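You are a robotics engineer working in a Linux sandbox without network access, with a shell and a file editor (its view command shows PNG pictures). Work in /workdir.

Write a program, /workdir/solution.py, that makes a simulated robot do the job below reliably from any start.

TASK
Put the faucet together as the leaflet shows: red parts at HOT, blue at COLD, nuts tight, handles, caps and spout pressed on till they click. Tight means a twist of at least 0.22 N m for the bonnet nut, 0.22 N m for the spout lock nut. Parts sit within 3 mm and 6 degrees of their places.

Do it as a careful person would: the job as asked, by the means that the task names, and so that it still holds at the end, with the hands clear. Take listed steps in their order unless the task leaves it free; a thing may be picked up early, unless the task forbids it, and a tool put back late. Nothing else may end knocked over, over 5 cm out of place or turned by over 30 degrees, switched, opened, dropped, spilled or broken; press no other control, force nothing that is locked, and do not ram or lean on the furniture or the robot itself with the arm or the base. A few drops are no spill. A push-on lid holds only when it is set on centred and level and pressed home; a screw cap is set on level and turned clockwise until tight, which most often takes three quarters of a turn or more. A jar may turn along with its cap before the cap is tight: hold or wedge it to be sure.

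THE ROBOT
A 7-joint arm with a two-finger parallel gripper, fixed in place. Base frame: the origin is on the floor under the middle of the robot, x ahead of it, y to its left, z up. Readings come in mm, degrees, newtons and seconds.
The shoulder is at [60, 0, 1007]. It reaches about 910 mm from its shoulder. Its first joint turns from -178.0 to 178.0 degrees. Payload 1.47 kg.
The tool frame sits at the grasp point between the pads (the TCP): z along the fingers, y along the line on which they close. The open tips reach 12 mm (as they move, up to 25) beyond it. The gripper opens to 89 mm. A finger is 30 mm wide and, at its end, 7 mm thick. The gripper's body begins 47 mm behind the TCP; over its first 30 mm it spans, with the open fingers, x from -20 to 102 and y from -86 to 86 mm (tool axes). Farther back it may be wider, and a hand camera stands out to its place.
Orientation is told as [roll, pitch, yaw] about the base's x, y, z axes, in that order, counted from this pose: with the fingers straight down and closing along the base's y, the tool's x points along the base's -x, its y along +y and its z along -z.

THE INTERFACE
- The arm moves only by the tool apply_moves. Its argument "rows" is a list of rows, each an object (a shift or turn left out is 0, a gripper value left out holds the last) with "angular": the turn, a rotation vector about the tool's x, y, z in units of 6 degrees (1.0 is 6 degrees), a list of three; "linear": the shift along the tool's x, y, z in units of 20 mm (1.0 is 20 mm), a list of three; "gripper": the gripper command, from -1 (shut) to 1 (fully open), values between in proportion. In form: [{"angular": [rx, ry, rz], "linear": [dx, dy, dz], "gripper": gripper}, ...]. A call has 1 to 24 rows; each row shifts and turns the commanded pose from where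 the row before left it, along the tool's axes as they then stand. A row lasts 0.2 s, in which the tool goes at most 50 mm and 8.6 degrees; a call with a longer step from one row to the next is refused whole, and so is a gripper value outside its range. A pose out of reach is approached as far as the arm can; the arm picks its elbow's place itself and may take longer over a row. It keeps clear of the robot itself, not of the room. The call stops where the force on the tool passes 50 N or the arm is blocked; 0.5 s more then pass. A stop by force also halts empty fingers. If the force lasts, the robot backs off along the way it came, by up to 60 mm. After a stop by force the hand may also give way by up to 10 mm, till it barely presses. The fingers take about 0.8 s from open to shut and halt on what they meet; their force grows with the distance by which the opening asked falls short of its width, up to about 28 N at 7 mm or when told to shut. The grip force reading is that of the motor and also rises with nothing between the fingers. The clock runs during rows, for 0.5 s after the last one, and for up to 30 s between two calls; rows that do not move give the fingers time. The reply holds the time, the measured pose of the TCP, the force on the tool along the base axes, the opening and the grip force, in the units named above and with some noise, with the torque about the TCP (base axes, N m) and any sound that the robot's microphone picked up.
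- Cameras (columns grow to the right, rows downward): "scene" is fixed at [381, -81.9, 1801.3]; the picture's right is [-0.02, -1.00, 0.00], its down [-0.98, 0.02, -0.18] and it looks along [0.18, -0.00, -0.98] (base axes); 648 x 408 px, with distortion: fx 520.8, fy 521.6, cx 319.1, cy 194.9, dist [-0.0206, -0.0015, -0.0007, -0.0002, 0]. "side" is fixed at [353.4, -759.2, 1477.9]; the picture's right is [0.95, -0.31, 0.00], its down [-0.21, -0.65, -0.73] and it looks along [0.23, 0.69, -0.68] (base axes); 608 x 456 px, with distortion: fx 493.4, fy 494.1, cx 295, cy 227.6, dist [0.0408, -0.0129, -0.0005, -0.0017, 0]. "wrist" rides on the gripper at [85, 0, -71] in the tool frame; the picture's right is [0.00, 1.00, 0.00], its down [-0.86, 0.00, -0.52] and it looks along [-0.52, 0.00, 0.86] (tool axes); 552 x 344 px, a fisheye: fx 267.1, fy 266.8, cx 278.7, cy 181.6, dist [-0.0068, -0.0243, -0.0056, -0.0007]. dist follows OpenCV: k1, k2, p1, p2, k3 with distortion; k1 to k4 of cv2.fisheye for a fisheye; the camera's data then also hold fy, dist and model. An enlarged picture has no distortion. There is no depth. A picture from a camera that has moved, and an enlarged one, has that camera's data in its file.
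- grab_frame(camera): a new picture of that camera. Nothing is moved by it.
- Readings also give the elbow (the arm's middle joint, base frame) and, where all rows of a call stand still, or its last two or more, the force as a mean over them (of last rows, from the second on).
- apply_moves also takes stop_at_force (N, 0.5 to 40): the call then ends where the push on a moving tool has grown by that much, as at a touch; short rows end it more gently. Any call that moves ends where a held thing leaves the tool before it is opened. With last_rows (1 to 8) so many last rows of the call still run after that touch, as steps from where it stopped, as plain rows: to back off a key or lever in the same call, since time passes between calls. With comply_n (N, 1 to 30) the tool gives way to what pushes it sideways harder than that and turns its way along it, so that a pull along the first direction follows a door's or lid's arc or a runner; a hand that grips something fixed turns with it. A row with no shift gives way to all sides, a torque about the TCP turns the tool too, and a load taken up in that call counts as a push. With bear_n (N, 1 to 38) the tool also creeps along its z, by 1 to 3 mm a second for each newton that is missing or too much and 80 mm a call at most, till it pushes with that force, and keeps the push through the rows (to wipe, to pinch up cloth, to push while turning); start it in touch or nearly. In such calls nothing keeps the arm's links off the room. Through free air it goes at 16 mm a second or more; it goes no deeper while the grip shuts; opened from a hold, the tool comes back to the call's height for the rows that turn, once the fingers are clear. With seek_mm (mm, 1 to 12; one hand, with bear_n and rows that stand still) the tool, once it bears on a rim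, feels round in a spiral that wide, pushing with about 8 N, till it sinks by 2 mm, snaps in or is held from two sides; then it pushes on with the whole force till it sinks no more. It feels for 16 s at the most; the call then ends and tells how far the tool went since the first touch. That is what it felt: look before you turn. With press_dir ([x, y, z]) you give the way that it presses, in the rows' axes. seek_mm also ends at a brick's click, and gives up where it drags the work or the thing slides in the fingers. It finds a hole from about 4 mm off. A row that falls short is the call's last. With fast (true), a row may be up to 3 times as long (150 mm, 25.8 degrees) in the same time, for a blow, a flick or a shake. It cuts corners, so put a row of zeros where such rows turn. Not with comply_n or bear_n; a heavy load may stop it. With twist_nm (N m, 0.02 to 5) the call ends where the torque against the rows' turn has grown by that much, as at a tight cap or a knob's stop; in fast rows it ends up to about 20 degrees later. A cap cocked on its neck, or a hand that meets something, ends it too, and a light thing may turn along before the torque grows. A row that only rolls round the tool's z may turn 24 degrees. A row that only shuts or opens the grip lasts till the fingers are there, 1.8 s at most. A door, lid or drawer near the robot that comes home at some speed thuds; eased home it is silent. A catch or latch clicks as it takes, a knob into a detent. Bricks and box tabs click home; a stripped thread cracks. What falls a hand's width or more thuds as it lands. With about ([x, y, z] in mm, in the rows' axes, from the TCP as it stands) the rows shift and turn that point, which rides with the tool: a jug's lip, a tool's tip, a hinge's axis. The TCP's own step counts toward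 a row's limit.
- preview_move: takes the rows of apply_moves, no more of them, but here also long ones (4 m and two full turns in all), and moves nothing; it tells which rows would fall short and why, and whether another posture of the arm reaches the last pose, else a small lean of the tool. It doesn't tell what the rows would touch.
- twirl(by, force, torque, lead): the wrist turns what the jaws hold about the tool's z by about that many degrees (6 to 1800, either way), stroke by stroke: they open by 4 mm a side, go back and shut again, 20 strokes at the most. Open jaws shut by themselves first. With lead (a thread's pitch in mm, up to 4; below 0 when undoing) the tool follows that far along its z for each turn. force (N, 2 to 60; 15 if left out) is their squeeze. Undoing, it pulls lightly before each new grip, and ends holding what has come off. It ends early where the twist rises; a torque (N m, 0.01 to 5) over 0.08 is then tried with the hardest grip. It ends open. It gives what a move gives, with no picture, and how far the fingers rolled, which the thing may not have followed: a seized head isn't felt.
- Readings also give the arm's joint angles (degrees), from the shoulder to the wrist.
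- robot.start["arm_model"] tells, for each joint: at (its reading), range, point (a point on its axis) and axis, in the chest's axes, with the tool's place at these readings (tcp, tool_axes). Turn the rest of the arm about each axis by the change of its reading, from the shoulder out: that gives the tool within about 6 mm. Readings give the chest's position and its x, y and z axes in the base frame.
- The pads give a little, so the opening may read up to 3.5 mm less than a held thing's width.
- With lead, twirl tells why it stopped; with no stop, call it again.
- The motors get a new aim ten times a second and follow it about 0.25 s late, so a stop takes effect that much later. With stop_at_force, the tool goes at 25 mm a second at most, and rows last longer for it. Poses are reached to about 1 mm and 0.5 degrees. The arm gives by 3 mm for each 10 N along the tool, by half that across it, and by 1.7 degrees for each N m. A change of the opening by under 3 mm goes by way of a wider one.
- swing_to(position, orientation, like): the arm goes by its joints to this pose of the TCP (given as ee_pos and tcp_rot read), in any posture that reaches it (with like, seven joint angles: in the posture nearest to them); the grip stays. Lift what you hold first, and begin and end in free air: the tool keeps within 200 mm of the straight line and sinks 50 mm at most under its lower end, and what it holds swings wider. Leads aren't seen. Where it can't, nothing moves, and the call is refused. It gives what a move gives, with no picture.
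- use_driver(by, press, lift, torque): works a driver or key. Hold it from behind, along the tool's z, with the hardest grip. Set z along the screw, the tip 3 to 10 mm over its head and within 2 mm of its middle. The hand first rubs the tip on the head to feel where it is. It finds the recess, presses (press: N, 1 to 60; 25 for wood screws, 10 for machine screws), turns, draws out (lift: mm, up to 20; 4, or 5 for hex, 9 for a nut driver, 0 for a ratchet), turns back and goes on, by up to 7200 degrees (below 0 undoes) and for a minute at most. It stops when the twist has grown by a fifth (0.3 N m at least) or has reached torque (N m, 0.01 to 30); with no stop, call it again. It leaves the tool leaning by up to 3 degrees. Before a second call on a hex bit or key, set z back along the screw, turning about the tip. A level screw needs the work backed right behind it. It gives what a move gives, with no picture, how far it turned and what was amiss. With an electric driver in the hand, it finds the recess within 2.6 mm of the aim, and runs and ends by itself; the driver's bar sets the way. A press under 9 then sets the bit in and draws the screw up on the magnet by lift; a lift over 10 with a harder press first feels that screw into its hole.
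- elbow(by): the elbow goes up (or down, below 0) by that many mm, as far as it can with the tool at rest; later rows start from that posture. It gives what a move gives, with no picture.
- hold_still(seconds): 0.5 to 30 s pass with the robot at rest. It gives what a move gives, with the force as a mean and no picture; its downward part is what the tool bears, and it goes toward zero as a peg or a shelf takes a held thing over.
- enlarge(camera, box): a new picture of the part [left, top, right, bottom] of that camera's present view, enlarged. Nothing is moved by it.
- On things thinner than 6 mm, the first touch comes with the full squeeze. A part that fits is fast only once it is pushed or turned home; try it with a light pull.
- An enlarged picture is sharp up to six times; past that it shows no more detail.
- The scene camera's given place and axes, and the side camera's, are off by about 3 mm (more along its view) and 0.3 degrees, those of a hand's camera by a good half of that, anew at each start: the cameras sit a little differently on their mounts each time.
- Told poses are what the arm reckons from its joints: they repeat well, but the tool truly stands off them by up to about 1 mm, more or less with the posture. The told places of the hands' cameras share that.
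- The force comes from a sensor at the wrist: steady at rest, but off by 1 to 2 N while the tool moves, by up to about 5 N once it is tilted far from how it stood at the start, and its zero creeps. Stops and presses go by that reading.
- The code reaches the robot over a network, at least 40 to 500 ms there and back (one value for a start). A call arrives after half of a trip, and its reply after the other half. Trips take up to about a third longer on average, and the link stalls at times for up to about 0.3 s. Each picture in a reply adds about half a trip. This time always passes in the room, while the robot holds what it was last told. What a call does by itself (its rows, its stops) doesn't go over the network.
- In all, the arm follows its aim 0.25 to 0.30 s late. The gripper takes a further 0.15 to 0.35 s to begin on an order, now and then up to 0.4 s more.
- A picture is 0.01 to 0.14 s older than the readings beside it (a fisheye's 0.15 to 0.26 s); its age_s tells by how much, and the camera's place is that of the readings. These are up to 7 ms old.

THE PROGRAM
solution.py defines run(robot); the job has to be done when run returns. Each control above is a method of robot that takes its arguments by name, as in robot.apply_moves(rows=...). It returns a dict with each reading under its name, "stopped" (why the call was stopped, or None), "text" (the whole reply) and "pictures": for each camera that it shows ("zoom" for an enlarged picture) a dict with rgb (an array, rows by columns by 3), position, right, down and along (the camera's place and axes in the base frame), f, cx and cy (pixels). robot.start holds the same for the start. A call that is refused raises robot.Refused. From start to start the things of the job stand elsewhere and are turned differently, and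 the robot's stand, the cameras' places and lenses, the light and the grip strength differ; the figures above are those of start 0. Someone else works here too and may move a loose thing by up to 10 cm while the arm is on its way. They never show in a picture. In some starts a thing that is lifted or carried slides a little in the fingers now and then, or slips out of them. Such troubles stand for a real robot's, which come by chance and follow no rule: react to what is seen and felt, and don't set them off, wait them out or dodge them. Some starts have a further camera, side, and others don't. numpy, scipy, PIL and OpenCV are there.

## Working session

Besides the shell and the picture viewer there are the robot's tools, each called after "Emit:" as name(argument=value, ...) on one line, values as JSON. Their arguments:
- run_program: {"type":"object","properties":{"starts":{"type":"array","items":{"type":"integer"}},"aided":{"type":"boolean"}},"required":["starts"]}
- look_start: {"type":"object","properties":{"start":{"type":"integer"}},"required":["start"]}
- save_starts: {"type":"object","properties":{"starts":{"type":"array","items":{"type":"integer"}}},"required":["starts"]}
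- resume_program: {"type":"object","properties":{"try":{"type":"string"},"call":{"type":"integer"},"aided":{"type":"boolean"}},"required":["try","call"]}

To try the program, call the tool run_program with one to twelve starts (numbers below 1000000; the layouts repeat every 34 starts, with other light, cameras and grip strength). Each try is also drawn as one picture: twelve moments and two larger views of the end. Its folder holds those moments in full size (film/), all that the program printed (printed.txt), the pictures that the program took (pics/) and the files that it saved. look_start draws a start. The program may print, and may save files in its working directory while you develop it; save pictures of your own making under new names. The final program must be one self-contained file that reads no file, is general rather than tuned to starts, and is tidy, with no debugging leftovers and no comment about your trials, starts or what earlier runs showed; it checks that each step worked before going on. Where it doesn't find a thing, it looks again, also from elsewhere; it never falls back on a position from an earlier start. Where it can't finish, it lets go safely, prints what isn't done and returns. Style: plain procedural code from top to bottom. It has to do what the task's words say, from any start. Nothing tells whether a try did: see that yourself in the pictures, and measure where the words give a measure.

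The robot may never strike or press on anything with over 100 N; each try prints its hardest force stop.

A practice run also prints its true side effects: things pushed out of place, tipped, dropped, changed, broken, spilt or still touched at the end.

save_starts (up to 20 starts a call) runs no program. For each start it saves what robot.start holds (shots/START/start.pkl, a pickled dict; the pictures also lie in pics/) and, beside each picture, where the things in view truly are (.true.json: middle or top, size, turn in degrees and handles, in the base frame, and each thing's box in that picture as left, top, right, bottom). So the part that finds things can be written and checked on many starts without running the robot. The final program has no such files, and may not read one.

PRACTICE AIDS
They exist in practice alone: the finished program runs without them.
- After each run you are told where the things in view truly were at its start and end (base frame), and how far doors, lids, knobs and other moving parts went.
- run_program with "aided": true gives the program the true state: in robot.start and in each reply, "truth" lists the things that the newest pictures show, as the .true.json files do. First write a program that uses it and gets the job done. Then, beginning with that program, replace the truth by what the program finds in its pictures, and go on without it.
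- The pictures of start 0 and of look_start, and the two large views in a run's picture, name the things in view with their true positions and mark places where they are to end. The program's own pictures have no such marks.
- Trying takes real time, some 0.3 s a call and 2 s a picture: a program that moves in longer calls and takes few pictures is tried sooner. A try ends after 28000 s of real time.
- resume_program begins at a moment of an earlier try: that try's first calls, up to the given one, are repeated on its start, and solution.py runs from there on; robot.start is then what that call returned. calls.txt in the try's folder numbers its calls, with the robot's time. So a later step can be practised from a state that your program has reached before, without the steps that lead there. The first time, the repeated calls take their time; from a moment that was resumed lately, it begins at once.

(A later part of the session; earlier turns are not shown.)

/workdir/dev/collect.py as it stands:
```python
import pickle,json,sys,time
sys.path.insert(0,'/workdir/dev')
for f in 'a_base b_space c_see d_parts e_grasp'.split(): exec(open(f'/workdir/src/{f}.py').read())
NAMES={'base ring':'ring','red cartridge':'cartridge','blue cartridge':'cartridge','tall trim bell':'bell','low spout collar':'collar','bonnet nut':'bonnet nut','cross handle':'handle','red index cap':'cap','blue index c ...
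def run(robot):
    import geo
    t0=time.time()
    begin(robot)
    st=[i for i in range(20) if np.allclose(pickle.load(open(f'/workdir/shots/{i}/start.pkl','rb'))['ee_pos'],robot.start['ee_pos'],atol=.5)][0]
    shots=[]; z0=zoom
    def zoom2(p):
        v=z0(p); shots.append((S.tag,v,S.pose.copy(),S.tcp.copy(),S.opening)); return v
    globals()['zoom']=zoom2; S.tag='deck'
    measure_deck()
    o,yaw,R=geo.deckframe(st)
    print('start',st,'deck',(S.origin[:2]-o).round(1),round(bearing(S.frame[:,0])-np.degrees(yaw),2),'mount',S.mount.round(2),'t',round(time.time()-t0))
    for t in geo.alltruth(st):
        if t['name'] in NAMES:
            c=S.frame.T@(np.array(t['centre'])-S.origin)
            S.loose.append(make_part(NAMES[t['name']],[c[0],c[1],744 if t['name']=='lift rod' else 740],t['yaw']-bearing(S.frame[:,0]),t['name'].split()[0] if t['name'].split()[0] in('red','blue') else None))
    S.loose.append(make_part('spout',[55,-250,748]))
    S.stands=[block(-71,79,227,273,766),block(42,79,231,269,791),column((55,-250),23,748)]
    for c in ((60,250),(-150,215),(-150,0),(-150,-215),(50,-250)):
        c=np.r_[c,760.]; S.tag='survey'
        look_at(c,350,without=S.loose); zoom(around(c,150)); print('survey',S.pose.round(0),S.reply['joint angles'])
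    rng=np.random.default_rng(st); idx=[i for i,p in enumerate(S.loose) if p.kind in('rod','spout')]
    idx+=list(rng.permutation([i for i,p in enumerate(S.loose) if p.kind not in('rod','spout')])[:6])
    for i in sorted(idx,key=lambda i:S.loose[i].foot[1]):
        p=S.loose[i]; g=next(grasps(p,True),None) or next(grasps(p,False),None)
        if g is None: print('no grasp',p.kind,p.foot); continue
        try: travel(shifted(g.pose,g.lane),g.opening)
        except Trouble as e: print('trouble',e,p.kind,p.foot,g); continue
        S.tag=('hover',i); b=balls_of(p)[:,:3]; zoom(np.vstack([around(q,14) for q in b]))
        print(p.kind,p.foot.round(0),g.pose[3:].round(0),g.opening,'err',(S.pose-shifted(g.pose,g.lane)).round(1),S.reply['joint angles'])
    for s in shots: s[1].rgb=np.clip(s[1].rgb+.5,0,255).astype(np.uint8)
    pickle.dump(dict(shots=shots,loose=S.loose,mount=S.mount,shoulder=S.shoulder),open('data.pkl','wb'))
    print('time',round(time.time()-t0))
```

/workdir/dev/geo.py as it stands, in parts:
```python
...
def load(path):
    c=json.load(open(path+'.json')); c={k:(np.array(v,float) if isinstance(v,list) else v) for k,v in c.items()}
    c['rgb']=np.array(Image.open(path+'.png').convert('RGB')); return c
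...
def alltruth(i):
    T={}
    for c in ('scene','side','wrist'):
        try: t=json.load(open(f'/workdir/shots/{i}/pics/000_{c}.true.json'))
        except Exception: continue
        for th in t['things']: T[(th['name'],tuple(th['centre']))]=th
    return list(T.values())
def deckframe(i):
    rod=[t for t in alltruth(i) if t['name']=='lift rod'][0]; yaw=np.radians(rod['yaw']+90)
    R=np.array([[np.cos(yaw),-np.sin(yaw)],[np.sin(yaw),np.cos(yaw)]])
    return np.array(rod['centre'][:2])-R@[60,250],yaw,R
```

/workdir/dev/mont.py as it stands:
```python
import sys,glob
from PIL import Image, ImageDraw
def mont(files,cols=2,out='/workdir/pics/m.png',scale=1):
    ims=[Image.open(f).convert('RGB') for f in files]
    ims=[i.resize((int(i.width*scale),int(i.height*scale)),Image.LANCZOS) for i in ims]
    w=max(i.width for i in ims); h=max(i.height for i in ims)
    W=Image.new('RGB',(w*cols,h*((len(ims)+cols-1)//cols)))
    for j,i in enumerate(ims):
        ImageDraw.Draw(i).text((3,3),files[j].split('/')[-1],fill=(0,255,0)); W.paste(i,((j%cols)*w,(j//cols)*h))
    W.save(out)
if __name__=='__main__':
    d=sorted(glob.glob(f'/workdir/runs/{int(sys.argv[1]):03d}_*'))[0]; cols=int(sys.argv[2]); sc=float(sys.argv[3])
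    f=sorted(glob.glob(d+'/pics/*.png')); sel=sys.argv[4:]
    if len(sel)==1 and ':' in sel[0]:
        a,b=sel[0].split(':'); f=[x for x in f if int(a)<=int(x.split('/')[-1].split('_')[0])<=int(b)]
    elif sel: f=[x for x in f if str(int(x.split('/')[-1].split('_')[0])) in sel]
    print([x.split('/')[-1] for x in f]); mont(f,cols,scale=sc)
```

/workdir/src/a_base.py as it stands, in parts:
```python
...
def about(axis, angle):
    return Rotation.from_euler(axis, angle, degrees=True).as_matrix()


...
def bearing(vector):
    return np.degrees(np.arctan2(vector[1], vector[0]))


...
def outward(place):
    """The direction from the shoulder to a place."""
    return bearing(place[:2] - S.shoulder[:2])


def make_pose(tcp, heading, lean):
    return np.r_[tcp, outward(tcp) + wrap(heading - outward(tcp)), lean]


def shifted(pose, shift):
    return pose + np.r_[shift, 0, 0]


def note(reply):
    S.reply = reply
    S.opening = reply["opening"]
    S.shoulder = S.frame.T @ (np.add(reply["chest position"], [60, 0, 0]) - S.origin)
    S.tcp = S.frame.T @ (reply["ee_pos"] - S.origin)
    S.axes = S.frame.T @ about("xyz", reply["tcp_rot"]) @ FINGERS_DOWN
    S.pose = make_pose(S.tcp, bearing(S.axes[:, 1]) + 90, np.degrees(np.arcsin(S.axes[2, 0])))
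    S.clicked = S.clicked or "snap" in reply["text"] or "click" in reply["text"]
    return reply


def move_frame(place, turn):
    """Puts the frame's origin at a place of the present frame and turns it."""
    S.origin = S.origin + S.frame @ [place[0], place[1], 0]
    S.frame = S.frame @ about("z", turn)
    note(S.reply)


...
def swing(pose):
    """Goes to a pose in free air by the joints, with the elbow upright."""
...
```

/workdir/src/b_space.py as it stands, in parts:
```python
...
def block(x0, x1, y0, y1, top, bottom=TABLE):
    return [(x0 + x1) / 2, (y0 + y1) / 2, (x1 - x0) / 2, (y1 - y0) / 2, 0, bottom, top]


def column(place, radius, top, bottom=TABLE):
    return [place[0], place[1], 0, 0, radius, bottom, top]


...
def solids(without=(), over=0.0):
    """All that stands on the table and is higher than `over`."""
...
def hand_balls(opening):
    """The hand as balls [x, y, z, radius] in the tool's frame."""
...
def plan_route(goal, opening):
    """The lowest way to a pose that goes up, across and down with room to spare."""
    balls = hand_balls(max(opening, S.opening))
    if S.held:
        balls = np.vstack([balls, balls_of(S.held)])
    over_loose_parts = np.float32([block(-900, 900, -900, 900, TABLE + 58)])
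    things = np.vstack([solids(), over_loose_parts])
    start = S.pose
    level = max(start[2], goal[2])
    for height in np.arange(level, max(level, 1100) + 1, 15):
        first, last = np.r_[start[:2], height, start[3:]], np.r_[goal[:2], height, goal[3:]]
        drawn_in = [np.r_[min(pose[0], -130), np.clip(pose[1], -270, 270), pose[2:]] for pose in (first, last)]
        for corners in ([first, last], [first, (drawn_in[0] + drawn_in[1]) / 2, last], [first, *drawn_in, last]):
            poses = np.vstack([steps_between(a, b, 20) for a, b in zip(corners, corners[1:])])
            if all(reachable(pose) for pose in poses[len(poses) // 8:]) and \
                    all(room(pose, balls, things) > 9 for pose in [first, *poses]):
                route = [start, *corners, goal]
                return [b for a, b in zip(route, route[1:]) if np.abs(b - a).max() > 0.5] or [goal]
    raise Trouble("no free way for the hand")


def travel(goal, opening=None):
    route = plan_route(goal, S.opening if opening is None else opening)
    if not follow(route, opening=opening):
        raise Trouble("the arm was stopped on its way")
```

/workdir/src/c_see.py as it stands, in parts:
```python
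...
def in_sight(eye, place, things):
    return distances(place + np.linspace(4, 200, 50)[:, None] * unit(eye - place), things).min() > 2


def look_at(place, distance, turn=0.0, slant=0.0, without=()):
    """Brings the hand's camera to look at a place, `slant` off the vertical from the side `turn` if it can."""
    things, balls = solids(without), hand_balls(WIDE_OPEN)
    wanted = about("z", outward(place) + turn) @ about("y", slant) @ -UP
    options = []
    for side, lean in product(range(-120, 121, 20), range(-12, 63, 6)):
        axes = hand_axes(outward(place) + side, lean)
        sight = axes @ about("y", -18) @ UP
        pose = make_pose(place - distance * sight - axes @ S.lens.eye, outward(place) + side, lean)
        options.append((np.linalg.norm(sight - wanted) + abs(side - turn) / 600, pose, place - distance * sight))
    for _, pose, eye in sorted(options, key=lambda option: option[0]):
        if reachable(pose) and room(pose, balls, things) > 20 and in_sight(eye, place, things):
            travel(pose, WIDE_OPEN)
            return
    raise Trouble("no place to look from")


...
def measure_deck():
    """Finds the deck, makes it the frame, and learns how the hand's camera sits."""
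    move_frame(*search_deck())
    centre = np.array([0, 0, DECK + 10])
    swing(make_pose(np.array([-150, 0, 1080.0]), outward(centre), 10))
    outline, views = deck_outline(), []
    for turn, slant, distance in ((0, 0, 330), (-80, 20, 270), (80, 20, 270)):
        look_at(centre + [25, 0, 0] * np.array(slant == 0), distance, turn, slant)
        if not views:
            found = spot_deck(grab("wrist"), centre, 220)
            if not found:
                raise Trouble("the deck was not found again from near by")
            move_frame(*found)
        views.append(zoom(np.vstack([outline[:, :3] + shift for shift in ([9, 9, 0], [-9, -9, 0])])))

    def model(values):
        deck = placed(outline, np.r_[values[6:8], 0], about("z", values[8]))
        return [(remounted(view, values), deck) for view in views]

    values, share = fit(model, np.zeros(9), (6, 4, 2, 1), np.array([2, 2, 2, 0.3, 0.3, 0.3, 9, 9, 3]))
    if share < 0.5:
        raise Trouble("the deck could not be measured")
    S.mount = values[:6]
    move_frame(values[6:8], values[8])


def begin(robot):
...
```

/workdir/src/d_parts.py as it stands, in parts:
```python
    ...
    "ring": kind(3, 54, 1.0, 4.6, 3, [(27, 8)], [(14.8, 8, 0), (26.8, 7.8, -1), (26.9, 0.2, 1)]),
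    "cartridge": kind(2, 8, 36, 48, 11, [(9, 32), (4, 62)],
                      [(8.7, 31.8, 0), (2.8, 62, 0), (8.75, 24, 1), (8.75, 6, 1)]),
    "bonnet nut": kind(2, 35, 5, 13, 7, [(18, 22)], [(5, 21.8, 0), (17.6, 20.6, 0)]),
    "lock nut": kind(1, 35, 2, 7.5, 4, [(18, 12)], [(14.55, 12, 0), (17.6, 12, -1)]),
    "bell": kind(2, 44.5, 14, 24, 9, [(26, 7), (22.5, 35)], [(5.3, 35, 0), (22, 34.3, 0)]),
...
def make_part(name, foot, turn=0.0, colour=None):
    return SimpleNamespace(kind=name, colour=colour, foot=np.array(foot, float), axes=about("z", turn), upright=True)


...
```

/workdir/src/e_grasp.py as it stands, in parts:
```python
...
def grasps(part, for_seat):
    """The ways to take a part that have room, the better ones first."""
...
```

```bash
cd /workdir; python3 - <<'E'
import re
s=open('src/c_see.py').read()
s=s.replace("""    centre = np.array([0, 0, DECK + 10])
""","""    centre = np.array([0, 0, DECK])
""").replace("""        look_at(centre + [25, 0, 0] * np.array(slant == 0), distance, turn, slant)
""","""        look_at(centre + [-25, 0, 0], distance, turn, slant)
""")
open('src/c_see.py','w').write(s)
E
cat > dev/mock.py <<'E'
import sys,pickle,time; sys.path.insert(0,'/workdir/dev')
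import geo
for f in 'a_base b_space c_see d_parts e_grasp'.split(): exec(open(f'/workdir/src/{f}.py').read())
NAMES={'base ring':'ring','red cartridge':'cartridge','blue cartridge':'cartridge','tall trim bell':'bell','low spout collar':'collar','bonnet nut':'bonnet nut','cross handle':'handle','red index cap':'cap','blue index cap':'cap','spout lock nut':'lock nut','lift rod':'rod'}
class Mock:
    def __init__(s,i):
        s.start=pickle.load(open(f'/workdir/shots/{i}/start.pkl','rb')); s.p=np.array(s.start['ee_pos']); s.R=about('xyz',s.start['tcp_rot'])@FINGERS_DOWN; s.o=88.8; s.rows=0
    def rep(s): return {'opening':s.o,'chest position':[0,0,1007],'ee_pos':s.p.copy(),'tcp_rot':Rotation.from_matrix(s.R@FINGERS_DOWN).as_euler('xyz',degrees=True),'text':'','stopped':None}
    def hold_still(s,**k): return s.rep()
    def grab_frame(s,camera): return s.start
    def swing_to(s,position,orientation,like): s.p=np.array(position); s.R=about('xyz',orientation)@FINGERS_DOWN; return s.rep()
    def apply_moves(s,rows,**k):
        for r in rows:
            s.rows+=1; l=np.array(r.get('linear',[0,0,0]))*20; a=np.array(r.get('angular',[0,0,0]))*6
            assert np.linalg.norm(l)<=50 and np.linalg.norm(a)<=8.6
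            s.p=s.p+s.R@l; s.R=s.R@Rotation.from_rotvec(a,degrees=True).as_matrix()
            if 'gripper' in r: s.o=(r['gripper']+1)*44.4
        return s.rep()
def setup(i):
    m=Mock(i); begin(m); o,yaw,R=geo.deckframe(i); move_frame(o,np.degrees(yaw))
    swing(make_pose(np.array([-150, 0, 1080.0]), outward(np.zeros(3)), 10))
    L=[]
    for t in geo.alltruth(i):
        if t['name'] in NAMES:
            c=S.frame.T@(np.array(t['centre'])-S.origin)
            L.append(make_part(NAMES[t['name']],[c[0],c[1],744 if t['name']=='lift rod' else 740],t['yaw']-bearing(S.frame[:,0]),t['name'].split()[0] if t['name'].split()[0] in('red','blue') else None))
    L.append(make_part('spout',[55,-250,748])); S.loose=L
    S.stands=[block(-71,79,227,273,766),block(42,79,231,269,791),column((55,-250),23,748)]
    return m
E
cat > dev/t_plan.py <<'E'
exec(open('/workdir/dev/mock.py').read())
for i in range(20):
    m=setup(i); t=time.time(); out=[]
    for turn, slant, distance in ((0, 0, 330), (-80, 20, 270), (80, 20, 270)):
        look_at(np.array([-25,0,DECK]), distance, turn, slant); out.append(S.pose[3:].round().tolist())
    for c in ((60,250),(-150,215),(-150,0),(-150,-215),(50,-250)):
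        look_at(np.r_[c,760.],350,without=S.loose); out.append(S.pose[3:].round().tolist())
    print(i,len(S.loose),out,round(time.time()-t,1)); out=[]
    for p in S.loose:
        t=time.time(); g=next(grasps(p,True),None) or next(grasps(p,False),None)
        if g is None: out.append(('NONE',p.kind,p.foot[:2].round().tolist())); continue
        try: travel(shifted(g.pose,g.lane),g.opening)
        except Trouble as e: out.append(('NOWAY',p.kind,p.foot[:2].round().tolist(),g.pose.round().tolist()))
        if g.pose[4] or time.time()-t>1 or g.opening<KINDS[p.kind].width+10: out.append((p.kind,p.foot[:2].round().tolist(),g.pose[3:].round().tolist(),g.opening,round(time.time()-t,1)))
    print('    ',out)
E
python3 dev/t_plan.py
```

```text
Traceback (most recent call last):
  File "/workdir/dev/t_plan.py", line 7, in <module>
    look_at(np.r_[c,760.],350,without=S.loose); out.append(S.pose[3:].round().tolist())
    ~~~~~~~^^^^^^^^^^^^^^^^^^^^^^^^^^^^^^^^^^^
  File "<string>", line 81, in look_at
Trouble: no place to look from
```

```bash
cd /workdir; python3 - <<'E'
s=open('src/c_see.py').read()
s=s.replace("def look_at(place, distance, turn=0.0, slant=0.0, without=()):","def look_at(place, distance, turn=0.0, slant=0.0, screens=None):")
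s=s.replace("things, balls = solids(without), hand_balls(WIDE_OPEN)","things, balls = solids(), hand_balls(WIDE_OPEN)")
s=s.replace("and in_sight(eye, place, things):","and (screens is None or in_sight(eye, place, screens)):")
open('src/c_see.py','w').write(s)
E
sed -i 's/,without=S.loose//' dev/t_plan.py dev/collect.py; python3 dev/t_plan.py
```

```text
0 17 [[-11.0, 18.0], [-91.0, 0.0], [69.0, 0.0], [10.0, 18.0], [11.0, 18.0], [-13.0, 18.0], [-34.0, 18.0], [-28.0, 18.0]] 0.1
     [('cartridge', [60.0, 286.0], [-60.0, 32.0], 16, 0.3), ('rod', [60.0, 250.0], [-30.0, 12.0], 29, 0.0), ('handle', [-71.0, 182.0], [-42.0, 0.0], 51.2, 0.0), ('cap', [-91.0, 75.0], [-30.0, 12.0], 31.6, 0.1), ('spout', [55.0, -250.0], [0.0, 30.0], 35, 0.0)]Traceback (most recent call last):
  File "/workdir/dev/t_plan.py", line 5, in <module>
    look_at(np.array([-25,0,DECK]), distance, turn, slant); out.append(S.pose[3:].round().tolist())
    ~~~~~~~^^^^^^^^^^^^^^^^^^^^^^^^^^^^^^^^^^^^^^^^^^^^^^^
  File "<string>", line 79, in look_at
  File "<string>", line 115, in travel
  File "<string>", line 111, in plan_route
Trouble: no free way for the hand
```

```bash
cd /workdir; python3 - <<'E'
s=open('src/b_space.py').read()
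s=s.replace("""    level = max(start[2], goal[2])
    for height in np.arange(level, max(level, 1100) + 1, 15):
        first, last = np.r_[start[:2], height, start[3:]], np.r_[goal[:2], height, goal[3:]]
""","""    for height in np.arange(min(start[2], goal[2], 1100), 1101, 15):
        first, last = (np.r_[pose[:2], max(height, pose[2]), pose[3:]] for pose in (start, goal))
""")
open('src/b_space.py','w').write(s)
E
python3 dev/t_plan.py
```

```text
0 17 [[-11.0, 18.0], [-91.0, 0.0], [69.0, 0.0], [10.0, 18.0], [11.0, 18.0], [-13.0, 18.0], [-34.0, 18.0], [-28.0, 18.0]] 0.1
     [('cartridge', [60.0, 286.0], [-60.0, 32.0], 16, 0.3), ('rod', [60.0, 250.0], [-30.0, 12.0], 29, 0.0), ('handle', [-71.0, 182.0], [-42.0, 0.0], 51.2, 0.0), ('cap', [-91.0, 75.0], [-30.0, 12.0], 31.6, 0.1), ('spout', [55.0, -250.0], [0.0, 30.0], 35, 0.0)]
1 17 [[-15.0, 18.0], [-95.0, 6.0], [65.0, 6.0], [6.0, 18.0], [4.0, 18.0], [-19.0, 18.0], [-37.0, 18.0], [-31.0, 24.0]] 0.1
     [('ring', [-100.0, -259.0], [-30.0, 12.0], 68, 0.0), ('rod', [60.0, 250.0], [-15.0, 12.0], 29, 0.0), ('spout', [55.0, -250.0], [-0.0, 42.0], 35, 0.0)]
2 17 [[-3.0, 18.0], [-83.0, 0.0], [77.0, 0.0], [19.0, 18.0], [24.0, 18.0], [-4.0, 18.0], [-30.0, 18.0], [-24.0, 18.0]] 0.1
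     [('cartridge', [77.0, 314.0], [-45.0, 12.0], 22, 0.0), ('spout', [55.0, -250.0], [0.0, 20.0], 35, 0.0)]
3 17 [[-18.0, 18.0], [-98.0, 0.0], [62.0, 0.0], [7.0, 18.0], [5.0, 18.0], [-23.0, 18.0], [-43.0, 18.0], [-34.0, 18.0]] 0.1
     [('NOWAY', 'cartridge', [167.0, 246.0], [160.0, 258.0, 806.0, 120.0, -22.0]), ('cartridge', [167.0, 246.0], [120.0, -22.0], 22, 0.2), ('handle', [-98.0, -198.0], [-134.0, -12.0], 51.2, 0.0), ('spout', [55.0, -250.0], [-0.0, 20.0], 35, 0.0)]
4 17 [[-8.0, 18.0], [-88.0, 0.0], [72.0, 0.0], [15.0, 18.0], [18.0, 18.0], [-10.0, 18.0], [-35.0, 18.0], [-28.0, 18.0]] 0.1
     [('collar', [20.0, -186.0], [75.0, -12.0], 58.5, 0.2), ('spout', [55.0, -250.0], [0.0, 20.0], 35, 0.0)]
5 17 [[-11.0, 18.0], [-91.0, 0.0], [69.0, 0.0], [10.0, 18.0], [10.0, 18.0], [-14.0, 18.0], [-33.0, 18.0], [-28.0, 24.0]] 0.1
     [('cartridge', [47.0, 195.0], [-105.0, -12.0], 22, 0.1), ('rod', [60.0, 250.0], [0.0, 12.0], 29, 0.0), ('spout', [55.0, -250.0], [-0.0, 30.0], 35, 0.0)]
6 17 [[-23.0, 18.0], [-103.0, 0.0], [57.0, 0.0], [2.0, 18.0], [-2.0, 18.0], [-28.0, 18.0], [-46.0, 18.0], [-37.0, 18.0]] 0.1
     [('NONE', 'handle', [-62.0, 195.0]), ('spout', [55.0, -250.0], [-0.0, 30.0], 35, 0.0)]
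7 17 [[-18.0, 18.0], [-98.0, 0.0], [62.0, 0.0], [7.0, 18.0], [5.0, 18.0], [-23.0, 18.0], [-43.0, 18.0], [-34.0, 18.0]] 0.1
     [('bell', [-18.0, -188.0], [90.0, -12.0], 58.5, 0.2), ('NONE', 'handle', [-40.0, 177.0]), ('spout', [55.0, -250.0], [-0.0, 20.0], 35, 0.0)]
8 17 [[-17.0, 18.0], [-97.0, 0.0], [63.0, 0.0], [6.0, 18.0], [5.0, 18.0], [-21.0, 18.0], [-40.0, 18.0], [-32.0, 18.0]] 0.1
     [('bell', [192.0, 263.0], [-30.0, 52.0], 52.5, 0.1), ('rod', [60.0, 250.0], [-30.0, 12.0], 29, 0.0), ('spout', [55.0, -250.0], [-0.0, 30.0], 35, 0.0)]
9 17 [[-15.0, 18.0], [-95.0, 0.0], [65.0, 6.0], [6.0, 18.0], [4.0, 18.0], [-19.0, 18.0], [-37.0, 18.0], [-31.0, 24.0]] 0.1
     [('rod', [60.0, 250.0], [-15.0, 12.0], 29, 0.0), ('spout', [55.0, -250.0], [-0.0, 42.0], 35, 0.0)]
10 17 [[-18.0, 18.0], [-98.0, 0.0], [62.0, 0.0], [7.0, 18.0], [5.0, 18.0], [-23.0, 18.0], [-43.0, 18.0], [-34.0, 18.0]] 0.1
     [('spout', [55.0, -250.0], [-0.0, 20.0], 35, 0.0)]
11 17 [[-14.0, 18.0], [-94.0, 0.0], [66.0, 0.0], [12.0, 18.0], [13.0, 18.0], [-19.0, 18.0], [-43.0, 18.0], [-33.0, 18.0]] 0.1
     [('spout', [55.0, -250.0], [-0.0, 20.0], 35, 0.0)]
12 17 [[-11.0, 18.0], [-91.0, 0.0], [69.0, 0.0], [10.0, 18.0], [10.0, 18.0], [-14.0, 18.0], [-33.0, 18.0], [-28.0, 24.0]] 0.1
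     [('rod', [60.0, 250.0], [15.0, 12.0], 29, 0.0), ('NONE', 'handle', [-9.0, 182.0]), ('spout', [55.0, -250.0], [-0.0, 30.0], 35, 0.0)]
13 17 [[-13.0, 18.0], [-93.0, 0.0], [67.0, 0.0], [11.0, 18.0], [12.0, 18.0], [-17.0, 18.0], [-39.0, 18.0], [-31.0, 18.0]] 0.1
     [('spout', [55.0, -250.0], [0.0, 20.0], 35, 0.0)]
14 17 [[-13.0, 18.0], [-93.0, 0.0], [67.0, 0.0], [11.0, 18.0], [12.0, 18.0], [-17.0, 18.0], [-39.0, 18.0], [-31.0, 18.0]] 0.1
     [('NONE', 'ring', [-11.0, -188.0]), ('bell', [138.0, 265.0], [135.0, -12.0], 52.5, 0.3), ('NONE', 'handle', [-45.0, 188.0]), ('spout', [55.0, -250.0], [0.0, 20.0], 35, 0.0)]
15 17 [[-23.0, 18.0], [-103.0, 0.0], [57.0, 0.0], [2.0, 18.0], [-2.0, 18.0], [-28.0, 18.0], [-46.0, 18.0], [-37.0, 18.0]] 0.1
     [('cartridge', [142.0, 304.0], [-30.0, 12.0], 22, 0.1), ('spout', [55.0, -250.0], [-0.0, 30.0], 35, 0.0)]
16 17 [[-7.0, 18.0], [-87.0, 0.0], [73.0, 0.0], [13.0, 18.0], [15.0, 18.0], [-8.0, 18.0], [-29.0, 18.0], [-24.0, 18.0]] 0.1
     [('cartridge', [-2.0, 306.0], [-30.0, 12.0], 22, 0.1), ('rod', [60.0, 250.0], [-30.0, 22.0], 29, 0.0), ('handle', [-76.0, 180.0], [-42.0, 0.0], 51.2, 0.0), ('handle', [-106.0, -198.0], [-131.0, -12.0], 57.2, 0.0), ('spout', [55.0, -250.0], [-0.0, 30.0], 35, 0.0)]
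17 17 [[-17.0, 18.0], [-97.0, 0.0], [63.0, 0.0], [6.0, 18.0], [5.0, 18.0], [-21.0, 18.0], [-40.0, 18.0], [-32.0, 18.0]] 0.1
     [('rod', [60.0, 250.0], [0.0, 12.0], 29, 0.0), ('spout', [55.0, -250.0], [-0.0, 30.0], 35, 0.0)]
18 17 [[-17.0, 18.0], [-97.0, 0.0], [63.0, 0.0], [6.0, 18.0], [5.0, 18.0], [-21.0, 18.0], [-40.0, 18.0], [-32.0, 18.0]] 0.1
     [('rod', [60.0, 250.0], [-120.0, -12.0], 29, 0.0), ('NONE', 'cap', [-54.0, -134.0]), ('spout', [55.0, -250.0], [-0.0, 30.0], 35, 0.0)]
19 17 [[-15.0, 18.0], [-95.0, 6.0], [65.0, 0.0], [6.0, 18.0], [4.0, 18.0], [-19.0, 18.0], [-37.0, 18.0], [-31.0, 24.0]] 0.1
     [('rod', [60.0, 250.0], [0.0, 12.0], 29, 0.0), ('handle', [-97.0, -207.0], [-127.0, -22.0], 57.2, 0.0), ('spout', [55.0, -250.0], [-0.0, 42.0], 35, 0.0)]
```

Emit:
run_program(starts=[1,8])

```text
start 1: the program ran to its end; ended at 53 s after 38 calls; force stops 0; side effects: none; picture: runs/017_start1/film.png
truly, at the start (base frame, mm): base ring middle [413.0, 325.0, 744.0], turned 40.0 degrees; base ring middle [521.0, 208.0, 744.0], turned -51.0 degrees; base ring middle [774.0, 96.0, 744.0], turned -7.0 degrees; red cartridge middle [455.0, 578.0, 771.0], turned -14.0 degrees; tall trim bell middle [340.0, 445.0, 757.0], turned -37.0 degrees; blue cartridge middle [505.0, 467.0, 771.0], turned -27.0 degrees; tall trim bell middle [659.0, 78.0, 757.0], turned 40.0 degrees; low spout collar middle [608.0, 234.0, 751.0], turned 43.0 degrees; lift rod middle [527.0, 569.0, 805.0], turned -45.0 degrees; bonnet nut middle [446.0, 251.0, 751.0], turned -32.0 degrees; cross handle middle [455.0, 401.0, 753.0], turned -43.0 degrees; red index cap middle [497.0, 325.0, 747.0], turned -69.0 degrees; bonnet nut middle [566.0, 149.0, 751.0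], turned 166.0 degrees; cross handle middle [706.0, 159.0, 753.0], turned 93.0 degrees; blue index cap middle [647.0, 195.0, 747.0], turned -38.0 degrees; spout lock nut middle [559.0, 311.0, 746.0], turned -9.0 degrees
truly, at the end (base frame, mm): base ring middle [413.0, 325.0, 744.0], turned 40.0 degrees; base ring middle [521.0, 208.0, 744.0], turned -51.0 degrees; base ring middle [774.0, 96.0, 744.0], turned -7.0 degrees; red cartridge middle [455.0, 578.0, 771.0], turned -14.0 degrees; tall trim bell middle [340.0, 445.0, 757.0], turned -37.0 degrees; blue cartridge middle [505.0, 467.0, 771.0], turned -27.0 degrees; tall trim bell middle [659.0, 78.0, 757.0], turned 40.0 degrees; low spout collar middle [608.0, 234.0, 751.0], turned 43.0 degrees; lift rod middle [527.0, 569.0, 805.0], turned -45.0 degrees; bonnet nut middle [446.0, 251.0, 751.0], turned -32.0 degrees; cross handle middle [455.0, 401.0, 753.0], turned -43.0 degrees; red index cap middle [497.0, 325.0, 747.0], turned -69.0 degrees; bonnet nut middle [566.0, 149.0, 751.0], turned 166.0 degrees; cross handle middle [706.0, 159.0, 753.0], turned 93.0 degrees; blue index cap middle [647.0, 195.0, 747.0], turned -38.0 degrees; spout lock nut middle [559.0, 311.0, 746.0], turned -9.0 degrees
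start 1 deck [ 2.6 -1.1] -0.11 mount [ 1.42  0.3  -1.41  0.14 -0.09  0.01] t 13
survey [1.000e+00 2.450e+02 1.017e+03 6.000e+00 1.800e+01] [39.6, 27.3, 14.5, 78.8, -8.4, 56.7, 4.2]
survey [-208.  212. 1017.    4.   18.] [33.9, -15.5, 14.0, 130.1, 5.0, 46.9, -3.3]
survey [-204.   20. 1017.  -19.   18.] [21.8, -9.3, 4.1, 124.5, 1.1, 46.8, -0.6]
survey [-196. -180. 1017.  -37.   18.] [12.2, 10.2, -4.6, 101.9, 1.0, 50.1, -0.7]
survey [ -23. -206. 1011.  -31.   24.] [15.0, 42.2, -1.3, 57.9, 1.1, 55.8, -0.6]
spout [  55. -250.  748.] [ 0. 42.] 35 err [ 0.4  0.1  0.  -0.1 -0. ] [-2.0, 58.3, 22.1, 54.8, 12.4, 35.9, -48.4]
handle [-104. -164.  740.] [3. 0.] 57.2 err [-0.1  0.5 -0.4  0.2 -0.1] [9.0, 47.2, 7.6, 70.7, -6.4, 62.6, -31.0]
collar [-121.  -42.  740.] [0. 0.] 58.5 err [0.4 0.4 0.5 0.1 0. ] [15.6, 32.7, 9.1, 95.2, -6.2, 52.5, -17.9]
ring [-201.    1.  740.] [-0.  0.] 68 err [ 0.1  0.2  0.2 -0.4  0.1] [14.3, 17.5, 10.4, 119.1, -4.5, 43.7, -17.0]
lock nut [-101.   47.  740.] [0. 0.] 49 err [-0.4 -0.  -0.3  0.   0. ] [22.2, 31.3, 11.4, 97.6, -7.5, 51.8, -8.1]
cap [-135.  101.  740.] [0. 0.] 31.6 err [ 0.1 -0.4  0.3 -0.1  0.1] [24.7, 23.9, 13.1, 109.2, -7.1, 47.6, -3.4]
rod [ 58. 253. 744.] [ 0. 12.] 29 err [-0.   0.3  0.1  0.1 -0.2] [44.6, 50.1, 13.3, 51.0, -12.6, 68.2, 10.8]
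bell [-162.  297.  740.] [0. 0.] 58.5 err [-0.1 -0.1 -0.1 -0.1  0.1] [41.3, 21.2, 17.5, 114.2, -8.4, 45.6, 18.8]
time 35

start 8: the program ran to its end; ended at 53 s after 38 calls; force stops 0; side effects: none; picture: runs/017_start8/film.png
truly, at the start (base frame, mm): base ring middle [508.0, 211.0, 744.0], turned 44.0 degrees; base ring middle [351.0, 426.0, 744.0], turned -117.0 degrees; base ring middle [686.0, -60.0, 744.0], turned 167.0 degrees; red cartridge middle [291.0, 367.0, 771.0], turned -104.0 degrees; tall trim bell middle [575.0, 637.0, 757.0], turned 112.0 degrees; blue cartridge middle [329.0, 309.0, 771.0], turned -19.0 degrees; tall trim bell middle [745.0, 35.0, 757.0], turned 2.0 degrees; low spout collar middle [628.0, 37.0, 751.0], turned 127.0 degrees; lift rod middle [491.0, 534.0, 805.0], turned -45.0 degrees; bonnet nut middle [401.0, 295.0, 751.0], turned -22.0 degrees; cross handle middle [436.0, 381.0, 753.0], turned 164.0 degrees; red index cap middle [470.0, 280.0, 747.0], turned -159.0 degrees; bonnet nut middle [554.0, 163.0, 751.0], turned -35.0 degrees; cross handle middle [678.0, 127.0, 753.0], turned 73.0 degrees; blue index cap middle [623.0, 179.0, 747.0], turned -77.0 degrees; spout lock nut middle [502.0, 326.0, 746.0], turned 76.0 degrees
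truly, at the end (base frame, mm): base ring middle [508.0, 211.0, 744.0], turned 44.0 degrees; base ring middle [351.0, 426.0, 744.0], turned -117.0 degrees; base ring middle [686.0, -60.0, 744.0], turned 167.0 degrees; red cartridge middle [291.0, 367.0, 771.0], turned -104.0 degrees; tall trim bell middle [575.0, 637.0, 757.0], turned 112.0 degrees; blue cartridge middle [329.0, 309.0, 771.0], turned -19.0 degrees; tall trim bell middle [745.0, 35.0, 757.0], turned 2.0 degrees; low spout collar middle [628.0, 37.0, 751.0], turned 127.0 degrees; lift rod middle [491.0, 534.0, 805.0], turned -45.0 degrees; bonnet nut middle [401.0, 295.0, 751.0], turned -22.0 degrees; cross handle middle [436.0, 381.0, 753.0], turned 164.0 degrees; red index cap middle [470.0, 280.0, 747.0], turned -159.0 degrees; bonnet nut middle [554.0, 163.0, 751.0], turned -35.0 degrees; cross handle middle [678.0, 127.0, 753.0], turned 73.0 degrees; blue index cap middle [623.0, 179.0, 747.0], turned -77.0 degrees; spout lock nut middle [502.0, 326.0, 746.0], turned 76.0 degrees
start 8 deck [2.2 1.2] 0.11 mount [-0.55  0.71  4.28 -0.1  -0.01 -0.09] t 14
survey [1.000e+00 2.450e+02 1.019e+03 6.000e+00 1.800e+01] [33.3, 17.0, 20.5, 93.8, -7.5, 52.3, 4.7]
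survey [-209.  213. 1017.    4.   18.] [31.4, -26.3, 16.4, 138.8, 10.3, 48.7, -7.7]
survey [-205.   22. 1018.  -21.   18.] [16.6, -18.9, 7.3, 133.3, 3.5, 47.6, -2.4]
survey [-194. -175. 1019.  -40.   18.] [6.7, 2.3, -1.1, 111.6, -0.2, 48.0, 0.3]
survey [   0. -217. 1018.  -32.   18.] [11.6, 44.7, 2.2, 49.8, -1.6, 67.5, 0.7]
spout [  55. -250.  748.] [ 0. 30.] 35 err [-0.1 -0.4 -0.9  0.2  0.2] [-1.1, 54.6, 17.6, 55.5, 5.6, 47.3, -42.0]
collar [-197. -197.  740.] [0. 0.] 58.5 err [-0.3  0.7  2.  -0.  -0.3] [-4.8, 27.8, 9.8, 102.8, -6.4, 50.0, -37.0]
handle [ -98. -169.  740.] [-17.   0.] 57.2 err [ 0.3  0.8 -0.5 -0.3 -0.3] [6.0, 39.7, 7.5, 83.5, -5.5, 57.5, -12.9]
bonnet nut [-160.  -56.  740.] [-15.   0.] 49 err [-0.2 -0.9 -0.4  0.1  0.2] [8.5, 19.6, 10.3, 115.6, -5.0, 45.0, -8.5]
ring [-159.   11.  740.] [-45.   0.] 68 err [ 0.   0.4 -0.3  0.1  0.3] [17.2, 15.6, 8.3, 121.8, -3.4, 42.5, 27.5]
bonnet nut [-175.  146.  740.] [-45.   0.] 49 err [-0.2 -0.4  1.1 -0.  -0.2] [26.5, 8.4, 14.3, 131.1, -3.1, 41.1, 43.0]
rod [ 58. 251. 744.] [-45.  12.] 29 err [ 0.5 -0.3  0.5 -0.2 -0.2] [46.3, 40.4, 12.8, 66.2, -19.3, 68.2, 62.1]
cartridge [-201.  274.  740.] [-45.   0.] 22 err [-0.3 -1.  -0.6 -0.1  0. ] [38.2, 4.5, 19.5, 134.8, -2.3, 41.1, 59.4]
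time 36
```

```bash
cd /workdir; python3 dev/mont.py 17 4 0.75 0:100 >/dev/null; ls runs/017_start1 runs/017_start1/pics | head -50 | tr '\n' ' '
```

```text
runs/017_start1: calls.txt data.pkl film film.png pics printed.txt solution.py  runs/017_start1/pics: 000_scene.json 000_scene.png 000_side.json 000_side.png 000_wrist.json 000_wrist.png 002_wrist.json 002_wrist.png 003_scene.json 003_scene.png 007_wrist.json 007_wrist.png 008_zoom.json 008_zoom.png 010_zoom.json 010_zoom.png 014_zoom.json 014_zoom.png 016_zoom.json 016_zoom.png 019_zoom.json 019_zoom.png 021_zoom.json 021_zoom.png 023_zoom.json 023_zoom.png 026_zoom.json 026_zoom.png 028_zoom.json 028_zoom.png 031_zoom.json 031_zoom.png 033_zoom.json 033_zoom.png 035_zoom.json 035_zoom.png 038_zoom.json 038_zoom.png 040_zoom.json 040_zoom.png 
```

View /workdir/pics/m.png

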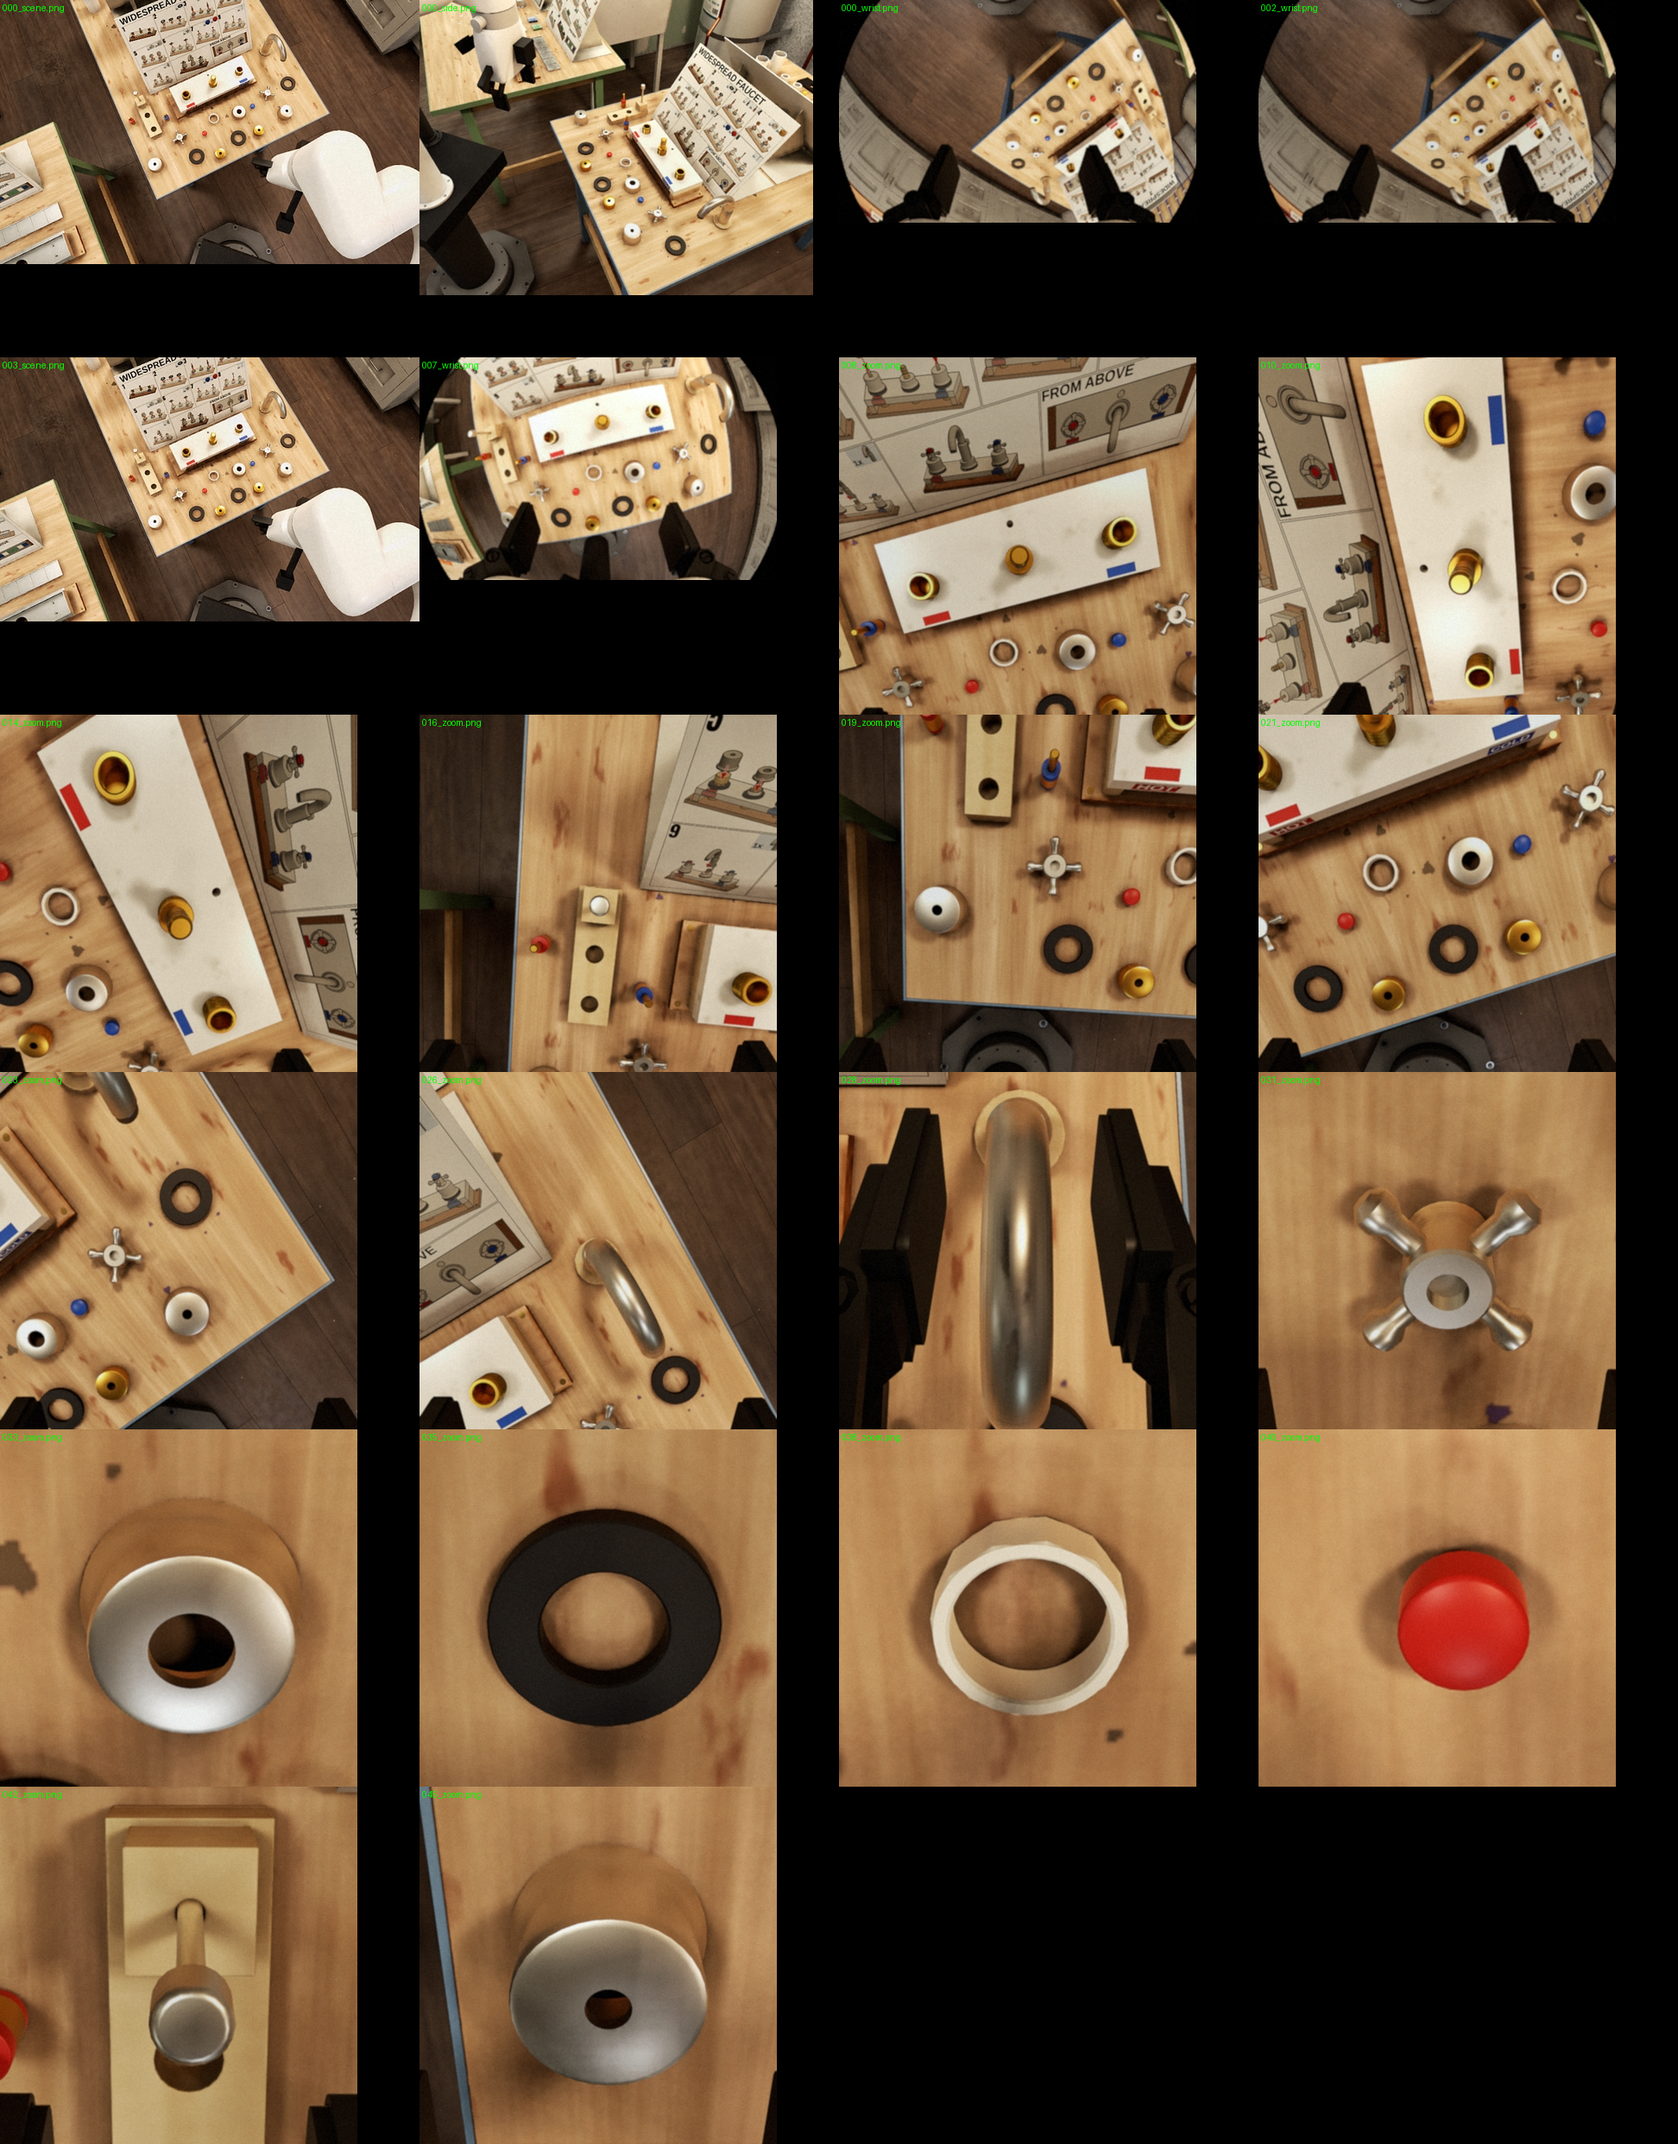

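```bash
cd /workdir; python3 - <<'E'
s=open('dev/collect.py').read()
s=s.replace("; print('survey',S.pose.round(0),S.reply['joint angles'])","")
s=s.replace("        print(p.kind,p.foot.round(0),g.pose[3:].round(0),g.opening,'err',(S.pose-shifted(g.pose,g.lane)).round(1),S.reply['joint angles'])\n","")
open('dev/collect.py','w').write(s)
E
```

```text
(no output)
```

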